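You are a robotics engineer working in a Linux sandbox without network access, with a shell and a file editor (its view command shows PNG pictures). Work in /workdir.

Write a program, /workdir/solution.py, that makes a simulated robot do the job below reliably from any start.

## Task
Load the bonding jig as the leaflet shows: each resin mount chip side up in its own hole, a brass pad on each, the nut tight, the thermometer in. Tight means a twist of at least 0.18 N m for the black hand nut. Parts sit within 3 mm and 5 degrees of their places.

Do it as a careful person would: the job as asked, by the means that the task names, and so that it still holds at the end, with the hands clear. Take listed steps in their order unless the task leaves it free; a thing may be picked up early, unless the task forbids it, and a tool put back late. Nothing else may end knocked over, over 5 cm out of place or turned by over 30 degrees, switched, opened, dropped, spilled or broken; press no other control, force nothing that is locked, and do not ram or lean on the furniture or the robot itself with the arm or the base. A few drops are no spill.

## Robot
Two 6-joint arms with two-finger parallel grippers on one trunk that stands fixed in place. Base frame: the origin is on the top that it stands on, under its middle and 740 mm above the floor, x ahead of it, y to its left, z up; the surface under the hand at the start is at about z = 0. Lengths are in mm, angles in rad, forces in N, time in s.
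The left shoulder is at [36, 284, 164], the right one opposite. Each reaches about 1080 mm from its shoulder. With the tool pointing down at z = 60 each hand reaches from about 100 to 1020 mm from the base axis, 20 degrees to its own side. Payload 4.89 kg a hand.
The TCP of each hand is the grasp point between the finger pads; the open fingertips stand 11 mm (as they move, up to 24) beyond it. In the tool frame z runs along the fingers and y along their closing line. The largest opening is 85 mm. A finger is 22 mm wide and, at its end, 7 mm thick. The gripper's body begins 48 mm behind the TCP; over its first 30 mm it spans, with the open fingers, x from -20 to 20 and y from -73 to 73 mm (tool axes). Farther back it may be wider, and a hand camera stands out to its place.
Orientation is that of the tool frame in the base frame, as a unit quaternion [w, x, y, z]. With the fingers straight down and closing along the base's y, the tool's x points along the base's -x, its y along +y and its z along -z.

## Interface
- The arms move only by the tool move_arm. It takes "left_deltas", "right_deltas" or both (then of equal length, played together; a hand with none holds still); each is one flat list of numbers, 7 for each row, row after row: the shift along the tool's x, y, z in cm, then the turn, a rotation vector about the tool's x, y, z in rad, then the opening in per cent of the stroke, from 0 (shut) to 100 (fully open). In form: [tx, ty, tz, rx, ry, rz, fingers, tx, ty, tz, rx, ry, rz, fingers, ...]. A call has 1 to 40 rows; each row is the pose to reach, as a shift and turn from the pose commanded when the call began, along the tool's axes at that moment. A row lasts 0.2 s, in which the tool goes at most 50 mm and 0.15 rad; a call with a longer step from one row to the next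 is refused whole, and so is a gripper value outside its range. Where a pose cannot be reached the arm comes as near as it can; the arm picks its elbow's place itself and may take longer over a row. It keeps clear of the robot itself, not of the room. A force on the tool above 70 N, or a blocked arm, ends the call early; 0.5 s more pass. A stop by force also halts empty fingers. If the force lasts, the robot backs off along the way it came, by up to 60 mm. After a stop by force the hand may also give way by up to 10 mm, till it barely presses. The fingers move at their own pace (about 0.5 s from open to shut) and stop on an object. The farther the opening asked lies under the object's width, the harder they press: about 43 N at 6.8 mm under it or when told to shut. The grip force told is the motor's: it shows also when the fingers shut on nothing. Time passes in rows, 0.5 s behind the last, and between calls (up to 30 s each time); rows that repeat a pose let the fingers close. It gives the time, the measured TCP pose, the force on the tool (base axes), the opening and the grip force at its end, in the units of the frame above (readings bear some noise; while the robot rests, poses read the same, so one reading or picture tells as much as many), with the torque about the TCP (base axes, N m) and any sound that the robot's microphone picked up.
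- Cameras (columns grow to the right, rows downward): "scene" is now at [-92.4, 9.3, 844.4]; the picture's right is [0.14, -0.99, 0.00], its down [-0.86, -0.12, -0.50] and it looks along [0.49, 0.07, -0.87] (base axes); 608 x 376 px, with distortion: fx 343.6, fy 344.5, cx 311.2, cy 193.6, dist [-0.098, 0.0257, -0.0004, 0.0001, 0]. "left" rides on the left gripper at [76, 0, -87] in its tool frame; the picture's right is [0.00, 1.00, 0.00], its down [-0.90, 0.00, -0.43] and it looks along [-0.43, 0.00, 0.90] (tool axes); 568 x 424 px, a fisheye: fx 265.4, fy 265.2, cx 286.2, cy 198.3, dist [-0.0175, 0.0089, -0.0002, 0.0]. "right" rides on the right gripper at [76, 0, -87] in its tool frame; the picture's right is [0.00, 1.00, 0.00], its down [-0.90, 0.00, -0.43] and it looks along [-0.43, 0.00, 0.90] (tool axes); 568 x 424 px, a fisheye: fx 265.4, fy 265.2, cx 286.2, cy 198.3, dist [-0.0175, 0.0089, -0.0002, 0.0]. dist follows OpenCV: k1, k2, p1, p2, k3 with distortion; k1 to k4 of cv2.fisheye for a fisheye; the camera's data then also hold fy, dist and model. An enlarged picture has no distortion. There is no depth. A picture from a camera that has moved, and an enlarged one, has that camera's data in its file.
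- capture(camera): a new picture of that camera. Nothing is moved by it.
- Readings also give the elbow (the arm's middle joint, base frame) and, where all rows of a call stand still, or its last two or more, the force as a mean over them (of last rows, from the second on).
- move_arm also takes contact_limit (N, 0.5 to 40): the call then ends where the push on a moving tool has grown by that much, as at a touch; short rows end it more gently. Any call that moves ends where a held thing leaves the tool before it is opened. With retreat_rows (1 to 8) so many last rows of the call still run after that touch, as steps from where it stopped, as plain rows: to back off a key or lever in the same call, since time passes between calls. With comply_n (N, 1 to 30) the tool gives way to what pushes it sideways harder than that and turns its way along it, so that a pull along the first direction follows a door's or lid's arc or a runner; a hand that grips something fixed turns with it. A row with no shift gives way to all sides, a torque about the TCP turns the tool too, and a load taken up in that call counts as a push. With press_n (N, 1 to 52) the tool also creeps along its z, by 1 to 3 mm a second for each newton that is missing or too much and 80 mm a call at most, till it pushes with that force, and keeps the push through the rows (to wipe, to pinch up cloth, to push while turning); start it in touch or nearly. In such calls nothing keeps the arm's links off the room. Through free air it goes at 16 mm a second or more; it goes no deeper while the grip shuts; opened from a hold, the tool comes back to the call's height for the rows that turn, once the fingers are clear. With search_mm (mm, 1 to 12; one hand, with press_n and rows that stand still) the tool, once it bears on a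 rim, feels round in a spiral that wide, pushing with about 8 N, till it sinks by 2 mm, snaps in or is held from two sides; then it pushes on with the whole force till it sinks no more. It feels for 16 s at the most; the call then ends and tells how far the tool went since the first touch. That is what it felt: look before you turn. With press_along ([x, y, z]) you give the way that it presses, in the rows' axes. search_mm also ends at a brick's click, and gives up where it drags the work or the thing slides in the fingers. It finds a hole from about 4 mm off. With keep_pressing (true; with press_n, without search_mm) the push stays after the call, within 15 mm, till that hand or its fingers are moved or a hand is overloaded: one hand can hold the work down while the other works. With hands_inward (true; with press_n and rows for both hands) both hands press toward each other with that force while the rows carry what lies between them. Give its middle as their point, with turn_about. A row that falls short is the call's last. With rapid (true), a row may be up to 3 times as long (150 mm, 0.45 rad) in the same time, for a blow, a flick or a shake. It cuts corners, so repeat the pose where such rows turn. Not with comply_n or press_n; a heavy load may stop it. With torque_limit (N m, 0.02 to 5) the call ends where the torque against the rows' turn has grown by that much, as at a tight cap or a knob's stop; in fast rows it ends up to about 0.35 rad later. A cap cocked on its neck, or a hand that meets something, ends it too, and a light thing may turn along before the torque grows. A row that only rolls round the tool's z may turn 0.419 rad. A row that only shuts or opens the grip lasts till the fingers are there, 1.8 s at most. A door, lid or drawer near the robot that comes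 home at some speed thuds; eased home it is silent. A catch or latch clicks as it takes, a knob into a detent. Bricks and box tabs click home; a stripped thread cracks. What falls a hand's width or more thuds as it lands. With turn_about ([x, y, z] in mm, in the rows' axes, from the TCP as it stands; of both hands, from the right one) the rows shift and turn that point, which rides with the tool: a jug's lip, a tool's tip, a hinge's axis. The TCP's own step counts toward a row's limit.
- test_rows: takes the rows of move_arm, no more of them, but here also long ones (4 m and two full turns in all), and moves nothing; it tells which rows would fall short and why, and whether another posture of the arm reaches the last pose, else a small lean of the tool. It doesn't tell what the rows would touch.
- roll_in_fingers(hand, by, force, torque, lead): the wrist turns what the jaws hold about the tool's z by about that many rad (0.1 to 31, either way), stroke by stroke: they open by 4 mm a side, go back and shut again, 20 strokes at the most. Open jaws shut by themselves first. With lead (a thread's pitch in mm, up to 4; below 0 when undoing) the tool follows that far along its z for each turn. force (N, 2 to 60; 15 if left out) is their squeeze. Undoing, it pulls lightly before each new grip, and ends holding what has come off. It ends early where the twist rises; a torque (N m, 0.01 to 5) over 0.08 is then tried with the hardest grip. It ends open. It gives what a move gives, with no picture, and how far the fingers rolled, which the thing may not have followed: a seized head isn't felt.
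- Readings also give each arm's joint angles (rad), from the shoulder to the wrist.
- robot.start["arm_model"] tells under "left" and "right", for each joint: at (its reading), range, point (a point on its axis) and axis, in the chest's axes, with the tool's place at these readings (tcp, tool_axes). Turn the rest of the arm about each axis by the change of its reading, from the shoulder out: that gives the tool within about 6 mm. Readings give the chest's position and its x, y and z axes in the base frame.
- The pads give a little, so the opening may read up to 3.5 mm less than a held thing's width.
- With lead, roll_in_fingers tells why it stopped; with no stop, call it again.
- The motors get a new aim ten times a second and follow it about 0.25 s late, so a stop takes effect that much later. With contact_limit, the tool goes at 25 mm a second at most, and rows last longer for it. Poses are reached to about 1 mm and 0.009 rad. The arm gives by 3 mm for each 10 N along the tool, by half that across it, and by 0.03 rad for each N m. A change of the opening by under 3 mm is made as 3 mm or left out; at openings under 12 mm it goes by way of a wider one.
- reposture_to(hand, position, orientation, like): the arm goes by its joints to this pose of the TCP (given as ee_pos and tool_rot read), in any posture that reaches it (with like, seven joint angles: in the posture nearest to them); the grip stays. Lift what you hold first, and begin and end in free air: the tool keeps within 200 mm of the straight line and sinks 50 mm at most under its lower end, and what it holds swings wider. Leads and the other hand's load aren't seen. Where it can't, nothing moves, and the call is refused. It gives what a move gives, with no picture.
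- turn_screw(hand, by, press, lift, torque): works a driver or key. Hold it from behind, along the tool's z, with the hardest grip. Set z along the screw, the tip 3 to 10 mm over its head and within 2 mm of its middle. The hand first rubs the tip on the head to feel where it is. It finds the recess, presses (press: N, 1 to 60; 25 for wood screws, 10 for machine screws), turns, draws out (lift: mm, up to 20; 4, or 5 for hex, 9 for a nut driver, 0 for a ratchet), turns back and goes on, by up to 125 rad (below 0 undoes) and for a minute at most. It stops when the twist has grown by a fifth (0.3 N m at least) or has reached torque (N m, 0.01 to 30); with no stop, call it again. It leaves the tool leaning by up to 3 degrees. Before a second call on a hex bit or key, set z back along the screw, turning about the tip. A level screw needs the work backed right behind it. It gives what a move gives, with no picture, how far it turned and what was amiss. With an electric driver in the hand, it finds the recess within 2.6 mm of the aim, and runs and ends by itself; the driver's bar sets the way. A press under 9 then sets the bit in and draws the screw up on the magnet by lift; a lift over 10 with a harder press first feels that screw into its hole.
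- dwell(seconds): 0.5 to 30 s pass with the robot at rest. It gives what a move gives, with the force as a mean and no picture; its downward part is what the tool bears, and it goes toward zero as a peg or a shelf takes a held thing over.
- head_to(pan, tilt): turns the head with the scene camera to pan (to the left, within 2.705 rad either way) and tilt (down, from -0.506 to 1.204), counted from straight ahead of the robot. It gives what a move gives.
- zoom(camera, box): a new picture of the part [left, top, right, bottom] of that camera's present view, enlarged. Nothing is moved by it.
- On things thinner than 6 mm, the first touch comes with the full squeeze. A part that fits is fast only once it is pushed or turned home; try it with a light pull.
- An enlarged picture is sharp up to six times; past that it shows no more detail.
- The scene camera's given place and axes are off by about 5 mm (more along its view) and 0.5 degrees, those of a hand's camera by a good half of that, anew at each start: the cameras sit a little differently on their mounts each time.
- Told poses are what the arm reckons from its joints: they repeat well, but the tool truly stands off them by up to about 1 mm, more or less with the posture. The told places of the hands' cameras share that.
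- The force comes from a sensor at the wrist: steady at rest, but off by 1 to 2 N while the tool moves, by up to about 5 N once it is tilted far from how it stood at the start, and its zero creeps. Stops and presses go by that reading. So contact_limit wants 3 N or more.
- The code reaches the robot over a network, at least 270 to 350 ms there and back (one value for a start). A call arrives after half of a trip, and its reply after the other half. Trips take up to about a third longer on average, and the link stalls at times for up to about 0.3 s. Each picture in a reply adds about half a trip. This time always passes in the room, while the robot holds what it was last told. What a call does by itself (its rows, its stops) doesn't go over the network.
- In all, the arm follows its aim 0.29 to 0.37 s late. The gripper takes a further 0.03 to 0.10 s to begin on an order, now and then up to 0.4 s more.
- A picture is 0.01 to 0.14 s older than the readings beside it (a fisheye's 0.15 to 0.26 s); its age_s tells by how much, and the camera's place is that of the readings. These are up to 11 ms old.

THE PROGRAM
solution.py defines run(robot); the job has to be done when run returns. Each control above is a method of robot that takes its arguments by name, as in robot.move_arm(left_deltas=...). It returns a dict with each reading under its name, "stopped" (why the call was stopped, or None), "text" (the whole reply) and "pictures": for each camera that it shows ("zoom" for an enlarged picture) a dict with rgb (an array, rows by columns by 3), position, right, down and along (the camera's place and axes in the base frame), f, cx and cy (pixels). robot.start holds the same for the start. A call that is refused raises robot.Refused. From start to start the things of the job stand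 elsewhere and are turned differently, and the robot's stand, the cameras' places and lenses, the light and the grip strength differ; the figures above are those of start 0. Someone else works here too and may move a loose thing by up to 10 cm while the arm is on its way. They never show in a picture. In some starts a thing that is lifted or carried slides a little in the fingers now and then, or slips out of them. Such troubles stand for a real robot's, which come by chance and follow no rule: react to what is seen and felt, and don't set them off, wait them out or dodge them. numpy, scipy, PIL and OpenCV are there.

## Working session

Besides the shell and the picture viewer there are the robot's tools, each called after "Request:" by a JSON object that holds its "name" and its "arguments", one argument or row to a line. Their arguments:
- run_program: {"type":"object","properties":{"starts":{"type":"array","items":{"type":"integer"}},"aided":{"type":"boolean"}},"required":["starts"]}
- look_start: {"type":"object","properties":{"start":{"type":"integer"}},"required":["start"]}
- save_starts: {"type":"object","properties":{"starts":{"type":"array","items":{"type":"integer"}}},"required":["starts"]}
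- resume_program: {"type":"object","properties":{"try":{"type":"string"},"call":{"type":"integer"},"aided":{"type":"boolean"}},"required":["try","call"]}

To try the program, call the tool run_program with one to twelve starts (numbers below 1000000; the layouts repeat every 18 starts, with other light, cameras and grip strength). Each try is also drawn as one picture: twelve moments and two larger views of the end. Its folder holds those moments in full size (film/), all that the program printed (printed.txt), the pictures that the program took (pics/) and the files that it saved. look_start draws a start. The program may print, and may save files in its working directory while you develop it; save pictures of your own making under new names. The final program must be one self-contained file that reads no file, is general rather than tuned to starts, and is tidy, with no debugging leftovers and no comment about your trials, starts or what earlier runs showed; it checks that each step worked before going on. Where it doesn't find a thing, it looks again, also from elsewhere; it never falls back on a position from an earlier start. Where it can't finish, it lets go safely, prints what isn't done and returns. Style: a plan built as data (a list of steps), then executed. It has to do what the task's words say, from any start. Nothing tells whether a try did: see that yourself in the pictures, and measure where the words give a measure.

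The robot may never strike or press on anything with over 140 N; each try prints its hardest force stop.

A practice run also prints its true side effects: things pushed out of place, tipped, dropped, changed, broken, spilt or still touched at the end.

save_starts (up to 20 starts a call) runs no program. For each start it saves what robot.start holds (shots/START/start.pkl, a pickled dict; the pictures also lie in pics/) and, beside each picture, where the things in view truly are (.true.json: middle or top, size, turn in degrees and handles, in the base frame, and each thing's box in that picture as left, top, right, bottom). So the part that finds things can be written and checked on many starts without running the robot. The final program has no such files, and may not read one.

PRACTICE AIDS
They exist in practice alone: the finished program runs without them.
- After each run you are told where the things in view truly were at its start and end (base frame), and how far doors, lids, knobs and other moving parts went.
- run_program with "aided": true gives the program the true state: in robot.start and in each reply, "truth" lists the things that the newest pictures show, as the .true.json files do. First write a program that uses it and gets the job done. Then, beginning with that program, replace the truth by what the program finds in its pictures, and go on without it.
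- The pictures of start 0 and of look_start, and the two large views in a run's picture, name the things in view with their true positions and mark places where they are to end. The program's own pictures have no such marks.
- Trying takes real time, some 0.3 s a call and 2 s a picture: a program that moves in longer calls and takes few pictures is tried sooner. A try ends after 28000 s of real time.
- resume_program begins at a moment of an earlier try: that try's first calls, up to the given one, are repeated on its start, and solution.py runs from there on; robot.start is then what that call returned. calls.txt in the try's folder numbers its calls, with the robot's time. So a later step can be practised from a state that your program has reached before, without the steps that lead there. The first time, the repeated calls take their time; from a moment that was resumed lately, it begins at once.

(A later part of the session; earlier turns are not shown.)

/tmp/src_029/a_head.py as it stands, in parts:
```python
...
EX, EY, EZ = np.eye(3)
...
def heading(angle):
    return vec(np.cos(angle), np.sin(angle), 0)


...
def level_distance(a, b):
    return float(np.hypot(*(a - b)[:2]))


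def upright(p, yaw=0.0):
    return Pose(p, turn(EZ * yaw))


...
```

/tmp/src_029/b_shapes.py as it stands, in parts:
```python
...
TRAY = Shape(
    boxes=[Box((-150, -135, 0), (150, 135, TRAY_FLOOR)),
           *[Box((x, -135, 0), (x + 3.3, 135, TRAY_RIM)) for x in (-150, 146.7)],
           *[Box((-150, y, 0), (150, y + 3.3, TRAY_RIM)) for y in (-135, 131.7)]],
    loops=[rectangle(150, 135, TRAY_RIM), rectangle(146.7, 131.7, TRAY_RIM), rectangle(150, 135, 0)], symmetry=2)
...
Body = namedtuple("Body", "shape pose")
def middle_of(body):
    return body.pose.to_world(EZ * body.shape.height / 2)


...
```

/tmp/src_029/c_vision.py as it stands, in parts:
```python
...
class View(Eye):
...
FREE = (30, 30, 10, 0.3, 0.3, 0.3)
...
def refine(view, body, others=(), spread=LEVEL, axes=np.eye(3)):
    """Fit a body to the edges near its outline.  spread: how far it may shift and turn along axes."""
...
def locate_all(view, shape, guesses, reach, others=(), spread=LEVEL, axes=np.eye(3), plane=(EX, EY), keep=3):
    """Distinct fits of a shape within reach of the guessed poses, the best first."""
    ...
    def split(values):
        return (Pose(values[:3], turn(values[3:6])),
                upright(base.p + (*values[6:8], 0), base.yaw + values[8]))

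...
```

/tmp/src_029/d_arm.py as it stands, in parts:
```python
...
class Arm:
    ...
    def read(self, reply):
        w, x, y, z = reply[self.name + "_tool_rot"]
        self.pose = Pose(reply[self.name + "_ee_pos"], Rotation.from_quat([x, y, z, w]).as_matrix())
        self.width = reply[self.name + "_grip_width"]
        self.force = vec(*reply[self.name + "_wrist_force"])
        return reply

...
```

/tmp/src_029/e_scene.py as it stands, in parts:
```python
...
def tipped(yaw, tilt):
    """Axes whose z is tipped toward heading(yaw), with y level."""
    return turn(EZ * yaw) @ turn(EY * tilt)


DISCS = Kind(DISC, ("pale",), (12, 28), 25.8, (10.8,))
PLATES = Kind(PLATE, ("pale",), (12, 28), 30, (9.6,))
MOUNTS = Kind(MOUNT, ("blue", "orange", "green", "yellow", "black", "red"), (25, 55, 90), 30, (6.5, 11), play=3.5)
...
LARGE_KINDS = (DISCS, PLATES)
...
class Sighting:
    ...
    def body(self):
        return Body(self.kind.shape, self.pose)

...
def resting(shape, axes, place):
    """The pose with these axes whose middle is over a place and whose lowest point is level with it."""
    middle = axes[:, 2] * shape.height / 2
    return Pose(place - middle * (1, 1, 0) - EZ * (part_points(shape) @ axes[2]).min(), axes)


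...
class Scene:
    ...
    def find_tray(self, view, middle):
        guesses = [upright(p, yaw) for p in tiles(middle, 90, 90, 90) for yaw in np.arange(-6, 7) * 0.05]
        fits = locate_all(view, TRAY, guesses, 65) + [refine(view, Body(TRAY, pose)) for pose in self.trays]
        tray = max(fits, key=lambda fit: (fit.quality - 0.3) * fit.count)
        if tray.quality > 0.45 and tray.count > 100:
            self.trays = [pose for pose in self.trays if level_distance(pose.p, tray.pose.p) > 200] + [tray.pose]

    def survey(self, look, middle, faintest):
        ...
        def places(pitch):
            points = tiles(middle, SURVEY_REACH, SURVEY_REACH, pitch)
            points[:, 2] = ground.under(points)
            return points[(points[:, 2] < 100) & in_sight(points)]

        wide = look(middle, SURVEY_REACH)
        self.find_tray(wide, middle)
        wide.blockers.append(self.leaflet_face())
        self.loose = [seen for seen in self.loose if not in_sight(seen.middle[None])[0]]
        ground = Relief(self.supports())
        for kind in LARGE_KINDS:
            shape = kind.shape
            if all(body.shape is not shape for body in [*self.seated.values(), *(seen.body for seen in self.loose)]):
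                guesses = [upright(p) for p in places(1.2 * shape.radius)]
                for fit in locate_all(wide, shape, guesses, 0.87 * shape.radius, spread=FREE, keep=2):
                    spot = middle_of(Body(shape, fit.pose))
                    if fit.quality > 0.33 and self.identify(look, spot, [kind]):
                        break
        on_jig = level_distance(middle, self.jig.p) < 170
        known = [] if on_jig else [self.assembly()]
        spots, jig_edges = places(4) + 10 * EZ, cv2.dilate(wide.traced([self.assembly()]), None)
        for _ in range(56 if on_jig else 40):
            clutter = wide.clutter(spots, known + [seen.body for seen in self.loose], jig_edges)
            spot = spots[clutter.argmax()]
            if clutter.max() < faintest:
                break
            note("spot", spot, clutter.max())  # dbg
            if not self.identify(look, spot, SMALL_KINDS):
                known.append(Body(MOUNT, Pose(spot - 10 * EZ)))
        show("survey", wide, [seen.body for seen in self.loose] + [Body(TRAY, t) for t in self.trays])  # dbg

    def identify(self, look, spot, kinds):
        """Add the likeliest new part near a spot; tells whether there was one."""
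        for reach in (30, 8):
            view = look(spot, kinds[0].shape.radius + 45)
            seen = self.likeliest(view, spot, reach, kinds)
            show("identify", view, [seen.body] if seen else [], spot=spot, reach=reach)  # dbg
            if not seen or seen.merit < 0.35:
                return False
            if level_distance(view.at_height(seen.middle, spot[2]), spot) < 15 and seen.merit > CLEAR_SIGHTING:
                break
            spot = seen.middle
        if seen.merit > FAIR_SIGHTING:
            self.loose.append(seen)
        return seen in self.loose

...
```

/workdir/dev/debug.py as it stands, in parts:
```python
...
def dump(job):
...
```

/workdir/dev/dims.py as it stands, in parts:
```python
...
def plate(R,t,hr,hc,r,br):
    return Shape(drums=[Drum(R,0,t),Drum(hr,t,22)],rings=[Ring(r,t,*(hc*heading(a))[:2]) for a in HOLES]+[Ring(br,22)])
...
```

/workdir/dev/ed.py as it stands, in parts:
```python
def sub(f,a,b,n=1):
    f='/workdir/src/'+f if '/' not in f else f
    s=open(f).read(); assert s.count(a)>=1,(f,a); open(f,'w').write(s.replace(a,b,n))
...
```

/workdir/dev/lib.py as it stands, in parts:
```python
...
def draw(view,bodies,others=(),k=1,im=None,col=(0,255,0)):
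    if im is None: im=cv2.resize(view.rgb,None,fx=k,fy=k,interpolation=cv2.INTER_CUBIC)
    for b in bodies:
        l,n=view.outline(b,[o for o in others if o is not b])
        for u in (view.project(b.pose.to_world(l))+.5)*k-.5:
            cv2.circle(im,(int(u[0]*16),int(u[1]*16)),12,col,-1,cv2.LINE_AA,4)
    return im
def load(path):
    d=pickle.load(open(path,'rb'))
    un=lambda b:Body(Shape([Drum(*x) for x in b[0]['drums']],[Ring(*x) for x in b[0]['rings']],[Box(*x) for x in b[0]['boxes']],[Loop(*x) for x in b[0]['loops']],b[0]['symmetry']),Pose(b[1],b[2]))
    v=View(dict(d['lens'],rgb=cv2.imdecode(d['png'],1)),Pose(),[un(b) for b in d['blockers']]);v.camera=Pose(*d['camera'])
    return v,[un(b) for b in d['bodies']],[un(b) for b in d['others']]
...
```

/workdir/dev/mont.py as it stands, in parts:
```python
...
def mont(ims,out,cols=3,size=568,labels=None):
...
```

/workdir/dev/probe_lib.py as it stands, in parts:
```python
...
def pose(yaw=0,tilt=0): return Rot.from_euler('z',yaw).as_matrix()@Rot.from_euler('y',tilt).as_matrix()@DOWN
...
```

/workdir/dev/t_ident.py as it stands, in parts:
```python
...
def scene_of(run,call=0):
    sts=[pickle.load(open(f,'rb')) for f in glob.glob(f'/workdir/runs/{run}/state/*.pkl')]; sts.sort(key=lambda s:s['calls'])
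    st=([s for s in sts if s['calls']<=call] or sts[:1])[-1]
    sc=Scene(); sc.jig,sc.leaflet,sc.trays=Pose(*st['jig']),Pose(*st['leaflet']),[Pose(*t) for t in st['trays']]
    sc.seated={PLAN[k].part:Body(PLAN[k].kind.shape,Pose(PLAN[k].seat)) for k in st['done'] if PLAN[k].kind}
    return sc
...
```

```bash
cd /workdir; python - <<'E'
import sys; sys.path.insert(0,'dev')
from ed import *
# trays
sub('e_scene.py','''        fits = locate_all(view, TRAY, guesses, 65) + [refine(view, Body(TRAY, pose)) for pose in self.trays]
        tray = max(fits, key=lambda fit: (fit.quality - 0.3) * fit.count)
''','''        anew, as_before = locate_all(view, TRAY, guesses, 65), [refine(view, Body(TRAY, pose)) for pose in self.trays]
        # A tray that shows only in part fits about as well a rim's width off, so its known place counts for more.
        tray = max(anew + as_before, key=lambda fit: (fit.quality - 0.3) * fit.count * (1 if fit in anew else 1.25))
''')
# large parts that lean on the jig
sub('e_scene.py','(12, 28), 25.8','(12, 28, 45), 25.8')
sub('e_scene.py','(12, 28), 30,','(12, 28, 45), 30,')
sub('e_scene.py','''        for kind in LARGE_KINDS:
            shape = kind.shape
            if all(body.shape is not shape for body in [*self.seated.values(), *(seen.body for seen in self.loose)]):
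                guesses = [upright(p) for p in places(1.2 * shape.radius)]
                for fit in locate_all(wide, shape, guesses, 0.87 * shape.radius, spread=FREE, keep=2):
                    spot = middle_of(Body(shape, fit.pose))
                    if fit.quality > 0.33 and self.identify(look, spot, [kind]):
                        break
        on_jig = level_distance(middle, self.jig.p) < 170
''','''        on_jig = level_distance(middle, self.jig.p) < 170
        for kind in LARGE_KINDS:
            bodies = [*self.seated.values(), *(seen.body for seen in self.loose)]
            if all(body.shape is not kind.shape for body in bodies):
                self.find_large(look, wide, kind, places(1.2 * kind.shape.radius), on_jig)
''')
sub('e_scene.py','''    def identify(self''','''    def find_large(self, look, wide, kind, places, on_jig):
        """Look for a large part that stands near one of some places, or else leans against the jig."""
        shape = kind.shape
        standing = locate_all(wide, shape, [upright(p) for p in places], 0.87 * shape.radius, spread=FREE, keep=2)
        if any(fit.quality > 0.33 and self.identify(look, middle_of(Body(shape, fit.pose)), [kind])
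               for fit in standing) or not on_jig:
            return
        guesses = [resting(shape, tipped(angle + way, tilt), self.jig.p + 90 * heading(angle) + 5 * EZ)
                   for angle in np.arange(12) * np.pi / 6 for way in (-0.5, 0, 0.5) for tilt in (0.3, 0.55, 0.8)]
        for fit in locate_all(wide, shape, guesses, 40, spread=FREE)[:2]:
            if fit.quality > 0.33 and self.identify(look, middle_of(Body(shape, fit.pose)), [kind]):
                return

    def identify(self''')
E
cat > /tmp/c5.py <<'E'
import sys,time; sys.path.insert(0,'/workdir/dev')
import lib
from lib import *
from t_ident import scene_of
sc=scene_of('029_start8',553); v,b,o=load('/workdir/runs/029_start8/dbg/278_survey.pkl')
lib.note=lambda *a: print(*a) if 'identify' in a[0] else None
t=time.time()
def look(p,r): print('look',p); return v
sc.find_large(look,v,PLATES,np.array([(300,100,0.)]),True); print(time.time()-t,[(s.pose.p,s.middle,np.degrees(s.pose.tilt),s.merit) for s in sc.loose])
L=open('/workdir/runs/029_start8/log.txt').read().splitlines()[1125:1259]
f=[l.split()[-1] for l in L if '_jig' in l][0]; v2,b,o=load(f'/workdir/runs/029_start8/{f}.pkl')
mont([draw(v,[s.body for s in sc.loose]),draw(v2,[s.body for s in sc.loose])],'/tmp/m.png',2,560,['',''])
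pickle.dump([(s.pose.p,s.pose.R) for s in sc.loose],open('/tmp/plate.pkl','wb'))
E
python /tmp/c5.py 2>&1 | sed 's/np.float64//g'
```

```text
look [424.29 126.29  44.71]
   identify [(1, 37, (0.63)), (1, 39, (0.38))]
look [424.58 126.16  44.21]
   identify [(1, 37, (0.63)), (1, 39, (0.37))]
1.8456897735595703 [(array([417.96, 125.46,  35.44]), array([424.56, 126.15,  44.21]), (37.138998929394866), (0.6275305196823778))]
```

View /tmp/m.png

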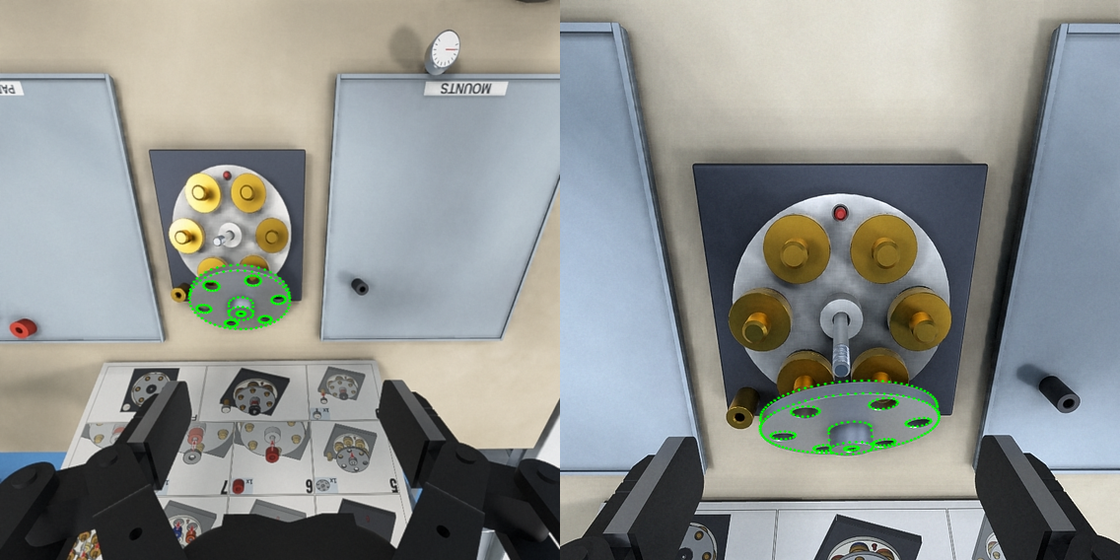

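```bash
cd /workdir; ls; ls src dev; wc -l src/*.py
```

```text
dev
pics
runs
shots
solution.py
src
start0
dev:
build.py
d020.py
d029.py
debug.py
dims.py
dims2.py
ed.py
leaf.py
lib.py
m.py
meas.py
mi.py
mont.py
p1.py
p2.py
p3.py
p4.py
p5.py
probe_lib.py
reach.py
resume.py
s010_260.pkl
sum.py
t_absent.py
t_base.py
t_dims3.py
t_ident.py
t_load.py
t_plan.py
t_regrasp.py
t_scene.py
t_small.py
t_spot.py
t_survey0.py
t_survey1.py
x_drop.py
x_rim.py
x_survey.py
x_wash.py

src:
a_head.py
b_shapes.py
c_vision.py
d_arm.py
e_scene.py
f_grasp.py
g_job.py
  117 src/a_head.py
  225 src/b_shapes.py
  336 src/c_vision.py
  210 src/d_arm.py
  343 src/e_scene.py
  164 src/f_grasp.py
  493 src/g_job.py
 1888 total
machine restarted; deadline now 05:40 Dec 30
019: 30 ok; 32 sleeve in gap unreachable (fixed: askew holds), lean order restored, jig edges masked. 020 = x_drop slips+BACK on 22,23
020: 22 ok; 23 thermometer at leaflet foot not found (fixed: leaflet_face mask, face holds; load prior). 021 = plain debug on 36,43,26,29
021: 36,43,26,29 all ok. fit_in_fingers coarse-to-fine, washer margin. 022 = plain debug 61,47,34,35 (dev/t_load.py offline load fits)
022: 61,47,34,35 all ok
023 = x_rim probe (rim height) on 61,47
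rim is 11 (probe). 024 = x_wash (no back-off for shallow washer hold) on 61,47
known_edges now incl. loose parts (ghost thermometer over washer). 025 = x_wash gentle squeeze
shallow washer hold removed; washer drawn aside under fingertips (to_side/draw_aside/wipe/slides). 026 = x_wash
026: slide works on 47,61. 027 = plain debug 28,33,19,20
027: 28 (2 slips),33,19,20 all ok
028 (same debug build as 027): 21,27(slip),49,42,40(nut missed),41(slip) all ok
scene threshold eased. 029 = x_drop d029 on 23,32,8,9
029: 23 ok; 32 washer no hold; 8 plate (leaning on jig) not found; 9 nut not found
```

```bash
cd /workdir; cat src/g_job.py
```

```text
# ---------------------------------------------------------------------------------------------
# The job

@dataclass(eq=False)
class Step:
    """What to do (a method of Job) with which part, and where it is then, in the jig's frame."""
    action: str
    part: str
    kind: Kind = None
    colour: str = None
    seat: tuple = None
    hand: str = None

    def __str__(self):
        return f"{self.action} the {self.part}"


PLAN = [
    Step("find", "jig"),
    Step("prepare", "right hand", hand="right"),
    Step("prepare", "left hand", hand="left"),
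    Step("place", "locating disc", DISCS, "pale", (0, 0, BED)),
    *[Step("place", f"{colour} mount", MOUNTS, colour, (*hole_place(k), BED))
      for k, colour in enumerate(MOUNTS.colours)],
    *[Step("place", f"pad on the {colour} mount", PADS, "brass", (*hole_place(k), BED + 17))
      for k, colour in enumerate(MOUNTS.colours)],
    Step("place", "pressure plate", PLATES, "pale", (0, 0, BED + 29)),
    Step("place", "buffer sleeve", SLEEVES, "red", (0, 0, BED + 51)),
    Step("place", "washer", WASHERS, "pale", (0, 0, BED + 67)),
    Step("place", "hand nut", NUTS, "black", (0, 0, BED + 80)),
    Step("tighten", "hand nut", NUTS, "black", (0, 0, BED + 72)),
    Step("place", "thermometer", THERMOMETERS, "pale", (*WELL_AT, BED + 2.3)),
]
TRIES = 10
TWIST = 0.3
JIG_SPREAD = (30, 30, 1.5, 0.003, 0.003, 0.3)
DISC_PLAY = (0.7, 0.7, 1e-4, 1e-6, 1e-6, 0.01)
# Where to look for a part, from the jig's middle, with y toward the part's own tray.
LOOKOUTS = ((0, 255), (130, 180), (30, 420), (-110, 130), (0, 0), (0, -255), (130, -180), (-110, -130), (30, -420))


class Job:
    """Carries out steps.  arms[0] is the working arm, and `grasp` the transfer that it began last."""

    def __init__(self, robot):
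        self.robot = robot
        self.scene = Scene()
        self.arms = [Arm(robot, name) for name in HANDS]
        self.done = []
        self.grasp = self.trouble_at = None

    @property
    def arm(self):
        return self.arms[0]

    def seat(self, step):
        return self.scene.jig @ Pose(step.seat)

    def execute(self, plan):
        """Do the first step that isn't done, again and again; returns the steps that are left."""
        tries = Counter()
        while (left := [step for step in plan if step not in self.done]) and tries[left[0]] < TRIES:
            step = left[0]
            note("==", step)  # dbg
            try:
                tries[step] += 1
                if self.trouble_at is not None:
                    self.recover(step)
                if [s for s in plan if s not in self.done] == left:
                    getattr(self, step.action)(step)
                    dump(self)  # dbg
            except (*MISHAPS, self.robot.Refused) as trouble:
                print(f"While trying to {step}: {trouble}")
                isinstance(trouble, Trouble) or note("TROUBLE crash", __import__("traceback").format_exc().replace("\n", " | "))  # dbg
                note("TROUBLE", trouble, self.arm.pose.p)  # dbg
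                self.trouble_at = self.arm.pose.p * (1, 1, 0)
        return left

    # -- Getting ready

    def find(self, step):
        """Lift both hands out of the view, and find the jig from the head."""
        for arm in self.arms:
            arm.go(Pose((*arm.pose.p[:2], max(arm.pose.p[2], 420)), arm.pose.R))
        for arm in self.arms:
            arm.follow([arm.arc(arm.pose, self.parking(arm))])
        for look in (None, (0, 1.05), (0.4, 1.0), (-0.4, 1.0)):
            if look:
                self.robot.head_to(pan=look[0], tilt=look[1])
            if self.scene.find_jig_and_leaflet(View(self.robot.capture(camera="scene")["pictures"]["scene"])):
                return self.done.append(step)
        raise Trouble("the jig and its leaflet were not seen")

    def prepare(self, step):
        """Calibrate a hand's camera, and note what lies on its side."""
        self.take_turn(next(arm for arm in self.arms if arm.name == step.hand))
        self.calibrate()
        self.survey(self.scene.jig.p + self.arm.side * 255 * EY)
        self.done.append(step)

    @staticmethod
    def parking(arm):
        return Pose(arm.foot * (1, 1, 0) + (500, 50 * arm.side, 440), hand_axes(0))

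    def take_turn(self, arm):
        """Make this the working arm, with the other one out of its way."""
        if arm is not self.arm:
            self.park()
            self.arms.reverse()

    def park(self):
        if apart(self.arm.pose, self.parking(self.arm))[0] > 20:
            self.arm.travel(self.parking(self.arm), self.scene.relief())

    def calibrate(self):
        """Learn how the hand's camera sits, from the bare base seen from three sides."""
        arm, scene = self.arm, self.scene
        for _ in range(3):
            views = []
            for yaw in (-2.1, 0, 2.1):
                arm.travel(Pose(scene.jig.p + 205 * EZ, hand_axes(yaw - 0.6 * arm.side)), scene.relief())
                if not views:
                    self.find_jig(quarters=4)
                views.append(arm.look(scene.jig.p + 30 * EZ, 130))
            error, jig = calibrate(views, scene.jig)
            fits = [refine(view, Body(BASE, jig), spread=JIG_SPREAD) for view in views]
            note("calibrated", arm.name, error.p, rotvec_of(error.R) * 1000, jig.p, jig.yaw, [(round(f.quality, 2), f.pose.p - jig.p) for f in fits])  # dbg
            if all(fit.quality > 0.5 and apart(fit.pose, jig)[0] < 1.5 for fit in fits):
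                arm.mount_error, scene.jig = error, jig
                return
        raise Trouble(f"the {arm.name} camera could not be calibrated")

    # -- Looking

    def find_jig(self, quarters=1):
        """Find the jig in a wide picture, wherever it has been pushed."""
        scene = self.scene
        view, shape = self.arm.look(scene.jig.p, 300), scene.assembly().shape
        guesses = [upright(p, scene.jig.yaw + 0.1 * k) for p in tiles(scene.jig.p, 110, 110, 55) for k in range(-3, 4)]
        rough = locate(view, shape, guesses, 40, spread=STANDING).pose
        fit = max((refine(view, Body(shape, rough @ upright((0, 0, 0), k * np.pi / 2)), spread=STANDING)
                   for k in range(quarters)), key=lambda fit: fit.quality)
        note("find_jig", fit.pose.p, fit.pose.yaw, fit.quality)  # dbg
        show("findjig", view, [Body(shape, fit.pose)])  # dbg
        if fit.quality < 0.35:
            raise Trouble("the jig was not found")
        scene.jig = upright(fit.pose.p * (1, 1, 0), fit.pose.yaw)

    def vantage(self, relief, start, body):
        """The hand's pose near start from which its camera sees most of a body."""
        def worth(pose):
            if arm.posture(pose)[1] < 0 or relief.lift(pose.to_world(points), 12) > -10:
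                return -np.inf
            return np.log(len(arm.eye(pose).outline(body, spacing=6)[0]) + 1) - 0.004 * apart(pose, start)[0]

        arm = self.arm
        points = arm.points(arm.load)
        shifts = [0 * EX, 60 * EZ] + [r * heading(a) for r in (60, 120) for a in np.arange(8) * np.pi / 4]
        return max((start.shifted(shift) for shift in shifts), key=worth)

    def measure_jig(self, hand):
        """Look at the jig from near a pose given in its frame, till it is seen where it is thought to be."""
        arm, scene = self.arm, self.scene
        for _ in range(4):
            relief, believed = scene.relief(), scene.jig
            arm.travel(self.vantage(relief, believed @ hand, scene.assembly()), relief)
            view = arm.look(believed.p + 35 * EZ, 125)
            fit = locate(view, BASE, [believed], 10, [scene.stack()], JIG_SPREAD)
            note("jig", fit.pose.p, fit.pose.yaw, rotvec_of(swing(EZ, fit.pose.axis)) * 1000, fit.quality, fit.count)  # dbg
            show("jig", view, [Body(BASE, fit.pose)], [scene.stack()])  # dbg
            if fit.quality < 0.5:
                arm.travel(Pose(believed.p + 260 * EZ, arm.pose.R), relief)
                self.find_jig()
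                continue
            scene.jig = upright(fit.pose.p * (1, 1, 0), fit.pose.yaw)
            if level_distance(fit.pose.p, believed.p) < 3:
                return view, fit.pose
        raise Trouble("the jig could not be measured")

    def measure_load(self):
        """See how the part really sits in the fingers."""
        arm = self.arm
        shape, believed = arm.load.shape, arm.pose @ arm.load.pose
        view = arm.look(middle_of(Body(shape, believed)), 1.1 * shape.radius + 22)
        view.blockers.pop()
        fit = fit_in_fingers(view, Body(shape, believed), arm.pose, arm.width)
        show("load", view, [Body(shape, fit.pose)])  # dbg
        held = arm.pose.inverse() @ fit.pose  # dbg
        note("load", held.p - arm.load.pose.p, np.degrees(rotvec_of(held.R @ arm.load.pose.R.T)), fit.quality, fit.count, arm.width)  # dbg
        if fit.quality < 0.35:
            raise Trouble("it could not be made out in the fingers")
        # One picture tells the depth to about 2 mm only: unless the part slid, the grasp tells it better.
        seen, height = middle_of(Body(shape, fit.pose)), middle_of(Body(shape, believed))[2]
        slid = abs(seen[2] - height) > 2.2 or shape is THERMOMETER
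        pose = fit.pose if slid else fit.pose.shifted(view.at_height(seen, height) - seen)
        arm.load = Body(shape, arm.pose.inverse() @ pose)
        if shape is MOUNT and fit.pose.axis @ unit(view.camera.p - fit.pose.p) > 0.4 and not view.chip_shows(fit.pose):
            raise Trouble("its chip is not on top")

    def survey(self, middle, faintest=0.16):
        """Look down on the table round a point, and closely at every spot with that much clutter."""
        scene, relief = self.scene, self.scene.relief()
        options = [(abs(yaw) + lean + level_distance(middle, arm.foot) / 200, arm,
                    Pose(middle * (1, 1, 0) + 20 * heading(yaw) + 290 * EZ, hand_axes(yaw, lean)))
                   for arm in self.arms for yaw in np.arange(-5, 7) * np.pi / 6 for lean in (0, 0.3)]
        for _, arm, pose in sorted(options, key=lambda option: option[0]):
            if arm.posture(pose)[1] > 0 and relief.lift(pose.to_world(arm.points()), 12) < -10:
                self.take_turn(arm)
                arm.travel(pose, relief)
                scene.survey(arm.look, middle, faintest)
                to_place = [step.kind for step in PLAN if step.action == "place" and step not in self.done]
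                scene.keep_likeliest(Counter(to_place + [HOLDERS]))
                note("survey", middle, [(KINDS.index(s.kind), s.colour, s.pose.p.round(), round(np.degrees(s.pose.tilt)), round(s.merit, 2)) for s in scene.loose])  # dbg
                return

    def seek(self, step):
        """The step's part as last seen; if there is no sure sighting of it, look round for one."""
        side = 1 if step.kind in (DISCS, MOUNTS, THERMOMETERS) else -1
        for lookout in (*LOOKOUTS, None):
            seen = self.scene.sighting(step.kind, step.colour, self.seat(step).p)
            if seen and (seen.merit > 0.53 or not lookout):
                return seen
            if lookout:
                self.survey(self.scene.jig.p + vec(*lookout, 0) * (1, side, 1), faintest=0.1)
        raise Trouble("it was not found")

    def check(self, step, looks=(None, 0, 1.6, -1.6)):
        """Note a step as done if a picture, from here or from some side, shows its part in its seat."""
        scene, shape = self.scene, step.kind.shape
        scene.seated[step.part] = Body(shape, Pose(step.seat))
        self.done = [other for other in self.done if other is not step]
        try:
            for yaw in looks:
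                if yaw is not None:
                    self.measure_jig(Pose((*step.seat[:2], POST_TOP + 60), hand_axes(yaw)))
                view = self.arm.look(scene.jig.to_world(middle_of(scene.seated[step.part])), shape.radius + 25)
                if scene.confirm(view, step.part, step.kind, step.colour):
                    self.done.append(step)
                    return True
            return False
        finally:
            if all(other.part != step.part for other in self.done):
                del scene.seated[step.part]

    # -- Handling

    def choose(self, relief, options):
        """The first of some transfers that the robot itself says it can carry out."""
        tried = {arm: [] for arm in self.arms}
        for transfer in options:
            arm, pick, place = transfer.arm, transfer.pick, transfer.place
            if len(tried[arm]) > 10 or any(apart(pick, other)[1] < 0.3 for other in tried[arm]):
                continue
            tried[arm].append(pick)
            over_pick, over_place = pick.shifted(EZ * HOVER), place.shifted(EZ * HOVER)
            try:
                legs = [*arm.route(arm.pose, over_pick, relief), straight(over_pick, pick),
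                        *arm.route(pick, over_place, relief), straight(over_place, place)]
            except Trouble:
                continue
            self.take_turn(arm)
            counts = (1, 12, 1, 1, 1, 12, 1, 1)
            if arm.reaches([leg(k / count) for leg, count in zip(legs, counts) for k in range(1, count + 1)]):
                note("transfer", arm.name, "cost", transfer.cost, "hold", transfer.hold.cost, transfer.hold.width, "lean", np.pi - pick.tilt, np.pi - place.tilt, "tilt", transfer.seen.pose.tilt, transfer.goal.pose.tilt, transfer.goal.pose.p.round())  # dbg
                return transfer
            note("unreachable", arm.name, transfer.cost)  # dbg
        return None

    def to_seat(self, step, seen):
        """A transfer straight to the seat."""
        kind, relief = seen.kind, self.scene.relief(seen)
        goal = Goal(0, self.seat(step), kind.play, max(POST_TOP + 15 - step.seat[2], HOVER))
        options = transfers(list(self.arms), relief, seen, seating_holds(kind), [goal], kind.shape.symmetry)
        return self.choose(relief, options)

    def to_tray(self, seen):
        """A transfer to a roomy place on a tray, which leaves the part as near upright as may be."""
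        kind, relief = seen.kind, self.scene.relief(seen)
        goals = rests(self.arms, relief, kind, self.scene.free_spots(relief, kind.shape.radius))
        return self.choose(relief, transfers(list(self.arms), relief, seen, shifting_holds(kind), goals))

    def to_side(self, seen):
        """A transfer in which the shut fingertips draw a flat part along the floor, to where it has more room."""
        kind, relief = seen.kind, self.scene.relief(seen)
        holds = [fingertip_hold(kind, lean) for lean in LEANS]
        return self.choose(relief, transfers(list(self.arms), relief, seen, holds, slides(relief, seen)))

    def next_transfer(self, step, seen):
        """The transfer that seats a part, or else one that makes this easier; tells which of the two."""
        strays = [other for other in self.scene.strays() if other.kind is not seen.kind]
        fallen = seen.pose.tilt > 0.6 and seen.kind is not THERMOMETERS
        if not strays and not fallen and (transfer := self.to_seat(step, seen)):
            return transfer, True
        beside = sorted((other for other in self.scene.loose if other.kind.depths and other is not seen
                         and level_distance(other.middle, seen.middle) < 50 + other.kind.shape.radius),
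                        key=lambda other: level_distance(other.middle, seen.middle))
        for part in strays + [seen] + beside:
            if transfer := self.to_tray(part) or (part.kind is WASHERS and self.to_side(part)):
                return transfer, False
        self.scene.loose.remove(seen)
        raise Trouble("there is no way to take hold of it")

    def approach(self, step):
        """Bring a hand over the part that is to be moved next, measure it afresh and plan its transfer."""
        for _ in range(5):
            seen = self.seek(step)
            transfer, _ = self.next_transfer(step, seen)
            part = transfer.seen
            self.arm.travel(transfer.pick.shifted(EZ * HOVER), self.scene.relief())
            if not self.scene.examine(self.arm.look(part.middle, part.kind.shape.radius + 30), part):
                self.survey(part.middle)
                continue
            transfer, seating = self.next_transfer(step, seen)
            if transfer.seen is part:
                return transfer, seating
        raise Trouble("it was not where it seemed to be")

    def pick(self, transfer):
        arm, scene = self.arm, self.scene
        seen, hold, pose = transfer.seen, transfer.hold, transfer.pick
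        arm.opening = open_width(hold)
        relief = scene.relief()
        above = max(relief.lift(pose.to_world(hand_points(round(hold.width))[0]), 8), 0) + 8
        arm.travel(pose.shifted(EZ * HOVER), relief)
        arm.go(pose.shifted(EZ * above))
        if seen.kind is WASHERS:
            # So thin a part is gripped just over the floor, and the fingertips sink as they shut.
            if arm.feel(pose.shifted(-5 * EZ), limit=5, step=1.2):
                arm.go(arm.pose.shifted(EZ * (fingertip(hold.width) - fingertip(arm.width) + 0.3)))
        else:
            arm.feel(pose, step=5)
        if apart(arm.pose, pose)[0] > 3:
            raise Trouble("the fingers met something")
        arm.set_opening(0)
        note("grip", arm.width, arm.pose.p - pose.p, arm.force)  # dbg
        if not hold.width - 4 < arm.width < hold.width + 2.5:
            raise Trouble("the fingers did not get hold of it")
        planned, held = pose.inverse() @ seen.pose, arm.pose.inverse() @ seen.pose
        arm.load, self.grasp = Body(seen.kind.shape, held.shifted((planned.p - held.p) * EY)), transfer
        scene.loose.remove(seen)
        if seen.kind is THERMOMETERS and seen.pose.tilt < 0.2:
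            scene.loose.append(Sighting(HOLDERS, seen.pose, 0.0, {"black": 0.0}))

    def draw_aside(self, transfer):
        """Set the shut fingertips on a part and slide it to its goal."""
        arm = self.arm
        arm.opening = 0
        arm.travel(transfer.pick.shifted(12 * EZ), self.scene.relief())
        if not arm.feel(transfer.pick.shifted(-3 * EZ), limit=5):
            raise Trouble("the fingers did not find it")
        arm.wipe(transfer.place.p - transfer.pick.p)
        note("wiped", arm.pose.p - transfer.place.p, arm.force)  # dbg
        transfer.seen.pose = transfer.goal.pose
        self.let_go(0)

    def hand_for(self, target, planned):
        """The hand's pose that brings its load to a target, as near to the planned one as its symmetry allows."""
        shape, held = self.arm.load
        spin = (target.inverse() @ planned @ held).yaw
        if shape.symmetry < NUT.symmetry:
            spin -= wrap(spin, 2 * np.pi / shape.symmetry)
        return target @ upright((0, 0, 0), spin) @ held.inverse()

    def find_seat(self, step, place):
        """Where a step's seat is now, seen from above a pose of the hand (in the jig's frame)."""
        view, jig = self.measure_jig(place.shifted(EZ * (POST_TOP + 15 - step.seat[2])))
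        if step.kind in (MOUNTS, PADS):
            disc = refine(view, Body(self.scene.stack().shape, jig), [Body(BASE, jig)], DISC_PLAY)
            note("guide", disc.pose.to_world(vec(*step.seat)) - jig.to_world(vec(*step.seat)), disc.quality, disc.count)  # dbg
            jig = disc.pose if disc.quality > 0.4 else jig
        return upright(jig.to_world(vec(*step.seat)), jig.yaw)

    def set_in(self, step, place):
        """Carry the load to the jig and lower it into its seat."""
        arm, scene, kind = self.arm, self.scene, step.kind
        place = scene.jig.inverse() @ place
        for _ in range(3):
            seat = self.find_seat(step, place)
            self.measure_load()
            relief, goal = scene.relief(), self.hand_for(seat, scene.jig @ place)
            if hand_lift(relief, self.grasp.hold, goal.shifted(EZ * kind.play), 0) > 2 or arm.posture(goal)[1] < -5:
                raise Trouble("it sits badly in the fingers")
            entry = relief.lift(seat.to_world(part_points(kind.shape)), 4)
            arm.travel(goal.shifted(EZ * (entry + 25)), relief)
            arm.go(goal.shifted(EZ * (entry + 10)))
            touched = arm.feel(goal.shifted(-7 * EZ), step=3 if entry > 20 else 2)
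            note("lowered", touched, arm.pose.p - goal.p, arm.force, "entry", entry)  # dbg
            highest = kind.play + (1.6 if kind is PADS else 2.8)
            if (arm.pose.p - goal.p)[2] > highest:
                arm.search(3)
                note("searched", arm.pose.p - goal.p, arm.force)  # dbg
            if touched and -5 < (arm.pose.p - goal.p)[2] < highest:
                return
        raise Trouble("it did not go into its seat")

    def let_go(self, opening):
        """Open the fingers that far and draw the hand straight up, till it is clear."""
        arm = self.arm
        arm.load = None
        arm.set_opening(min(opening, FULL_OPENING))
        rise = self.scene.relief().lift(arm.pose.to_world(arm.points()), 6)
        arm.go(arm.pose.shifted(EZ * max(rise + 8, 45)))
        arm.opening = FULL_OPENING

    def set_down(self, goal):
        """Put the load down on a tray, with the hand at about that pose."""
        arm, seen = self.arm, self.grasp.seen
        arm.travel(goal.shifted(22 * EZ), self.scene.relief())
        arm.feel(goal.shifted(-10 * EZ), limit=5)
        seen.pose = settled(Body(seen.kind.shape, arm.pose @ arm.load.pose), TRAY_FLOOR, seen.kind.lying)
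        self.scene.loose.append(seen)
        self.let_go(open_width(self.grasp.hold))

    def put_back(self):
        """Get rid of a load safely: set it down as near upright as the hand can, or else as it hangs."""
        arm, kind, relief = self.arm, self.grasp.seen.kind, self.scene.relief()
        spots = self.scene.free_spots(relief, kind.shape.radius)
        hold = self.grasp.hold._replace(pose=arm.load.pose.inverse())
        ways = placings(arm, relief, hold, rests(self.arms, relief, kind, spots), ROUND)
        as_it_hangs = resting(kind.shape, (arm.pose @ arm.load.pose).R, spots[0]) @ hold.pose
        self.set_down(min(ways, key=lambda way: way[0] + 0.1 * apart(arm.pose, way[3])[1])[3] if ways else as_it_hangs)

    def make_safe(self):
        """Empty the working hand and take it out from between things."""
        if self.arm.load:
            self.put_back()
        elif self.scene.jig:
            self.let_go(self.arm.width + 2 * FINGER_GAP)

    def recover(self, step):
        """After a trouble: see that what could have been knocked still sits, and what lies round there."""
        self.make_safe()
        if step.kind:
            if level_distance(self.trouble_at, self.scene.jig.p) < 170:
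                self.measure_jig(Pose(EZ * (POST_TOP + 70), hand_axes(0)))
                exposed = [other for other in self.done if other.kind is PADS and step.kind in (PADS, PLATES)]
                for other in exposed:
                    self.check(other)
            self.survey(self.trouble_at)
        self.trouble_at = None

    # -- The steps

    def place(self, step):
        """Fetch a part and set it into its seat.  If that can't be done in one go, only make it easier."""
        seen = self.seek(step)
        if max(apart(seen.pose, self.seat(step))[0] / 4, seen.pose.tilt / 0.1) < 1 and self.check(step, (0, 1.6)):
            return self.scene.loose.remove(seen)
        transfer, seating = self.approach(step)
        if not transfer.hold.width:
            return self.draw_aside(transfer)
        self.pick(transfer)
        if not seating:
            return self.set_down(transfer.place)
        self.set_in(step, transfer.place)
        self.let_go(open_width(transfer.hold))
        if not self.check(step):
            raise Trouble("it does not sit in its seat")

    def tighten(self, step):
        """Run the nut down its thread and turn it till the wrist feels the twist."""
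        arm, scene = self.arm, self.scene
        hold, relief = top_hold(NUTS, 6, 0), scene.relief()
        grip = min((pose for _, pose in ways_round(Pose(step.seat), hold, NUTS.sides, 0.2)),
                   key=lambda pose: pose_cost(arm, relief, hold, (scene.jig @ pose).shifted(HOVER * EZ), 0))
        grip = self.measure_jig(grip.shifted(HOVER * EZ))[1] @ grip
        grip = Pose(grip.p, swing(grip.axis, -EZ) @ grip.R)
        arm.opening = open_width(hold) + 6
        arm.travel(grip.shifted(45 * EZ), scene.relief())
        arm.go(grip.shifted(25 * EZ))
        if arm.feel(grip, step=5):
            raise Trouble("the fingers met something")
        tight = any(arm.roll(TWIST) for _ in range(5))
        self.let_go(arm.opening)
        if not (tight and self.check(step)):
            raise Trouble("it did not come down tight")


def run(robot):
    robot = Logged(robot)  # dbg
    job = Job(robot)
    left = job.execute(PLAN)
    try:
        if left:
            job.make_safe()
        if job.scene.jig:
            job.park()
    except (*MISHAPS, robot.Refused) as trouble:
        print(f"While clearing the hands: {trouble}")
    print("Not done: " + "; ".join(map(str, left)) if left else "The jig is loaded.")
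    finish()  # dbg
```

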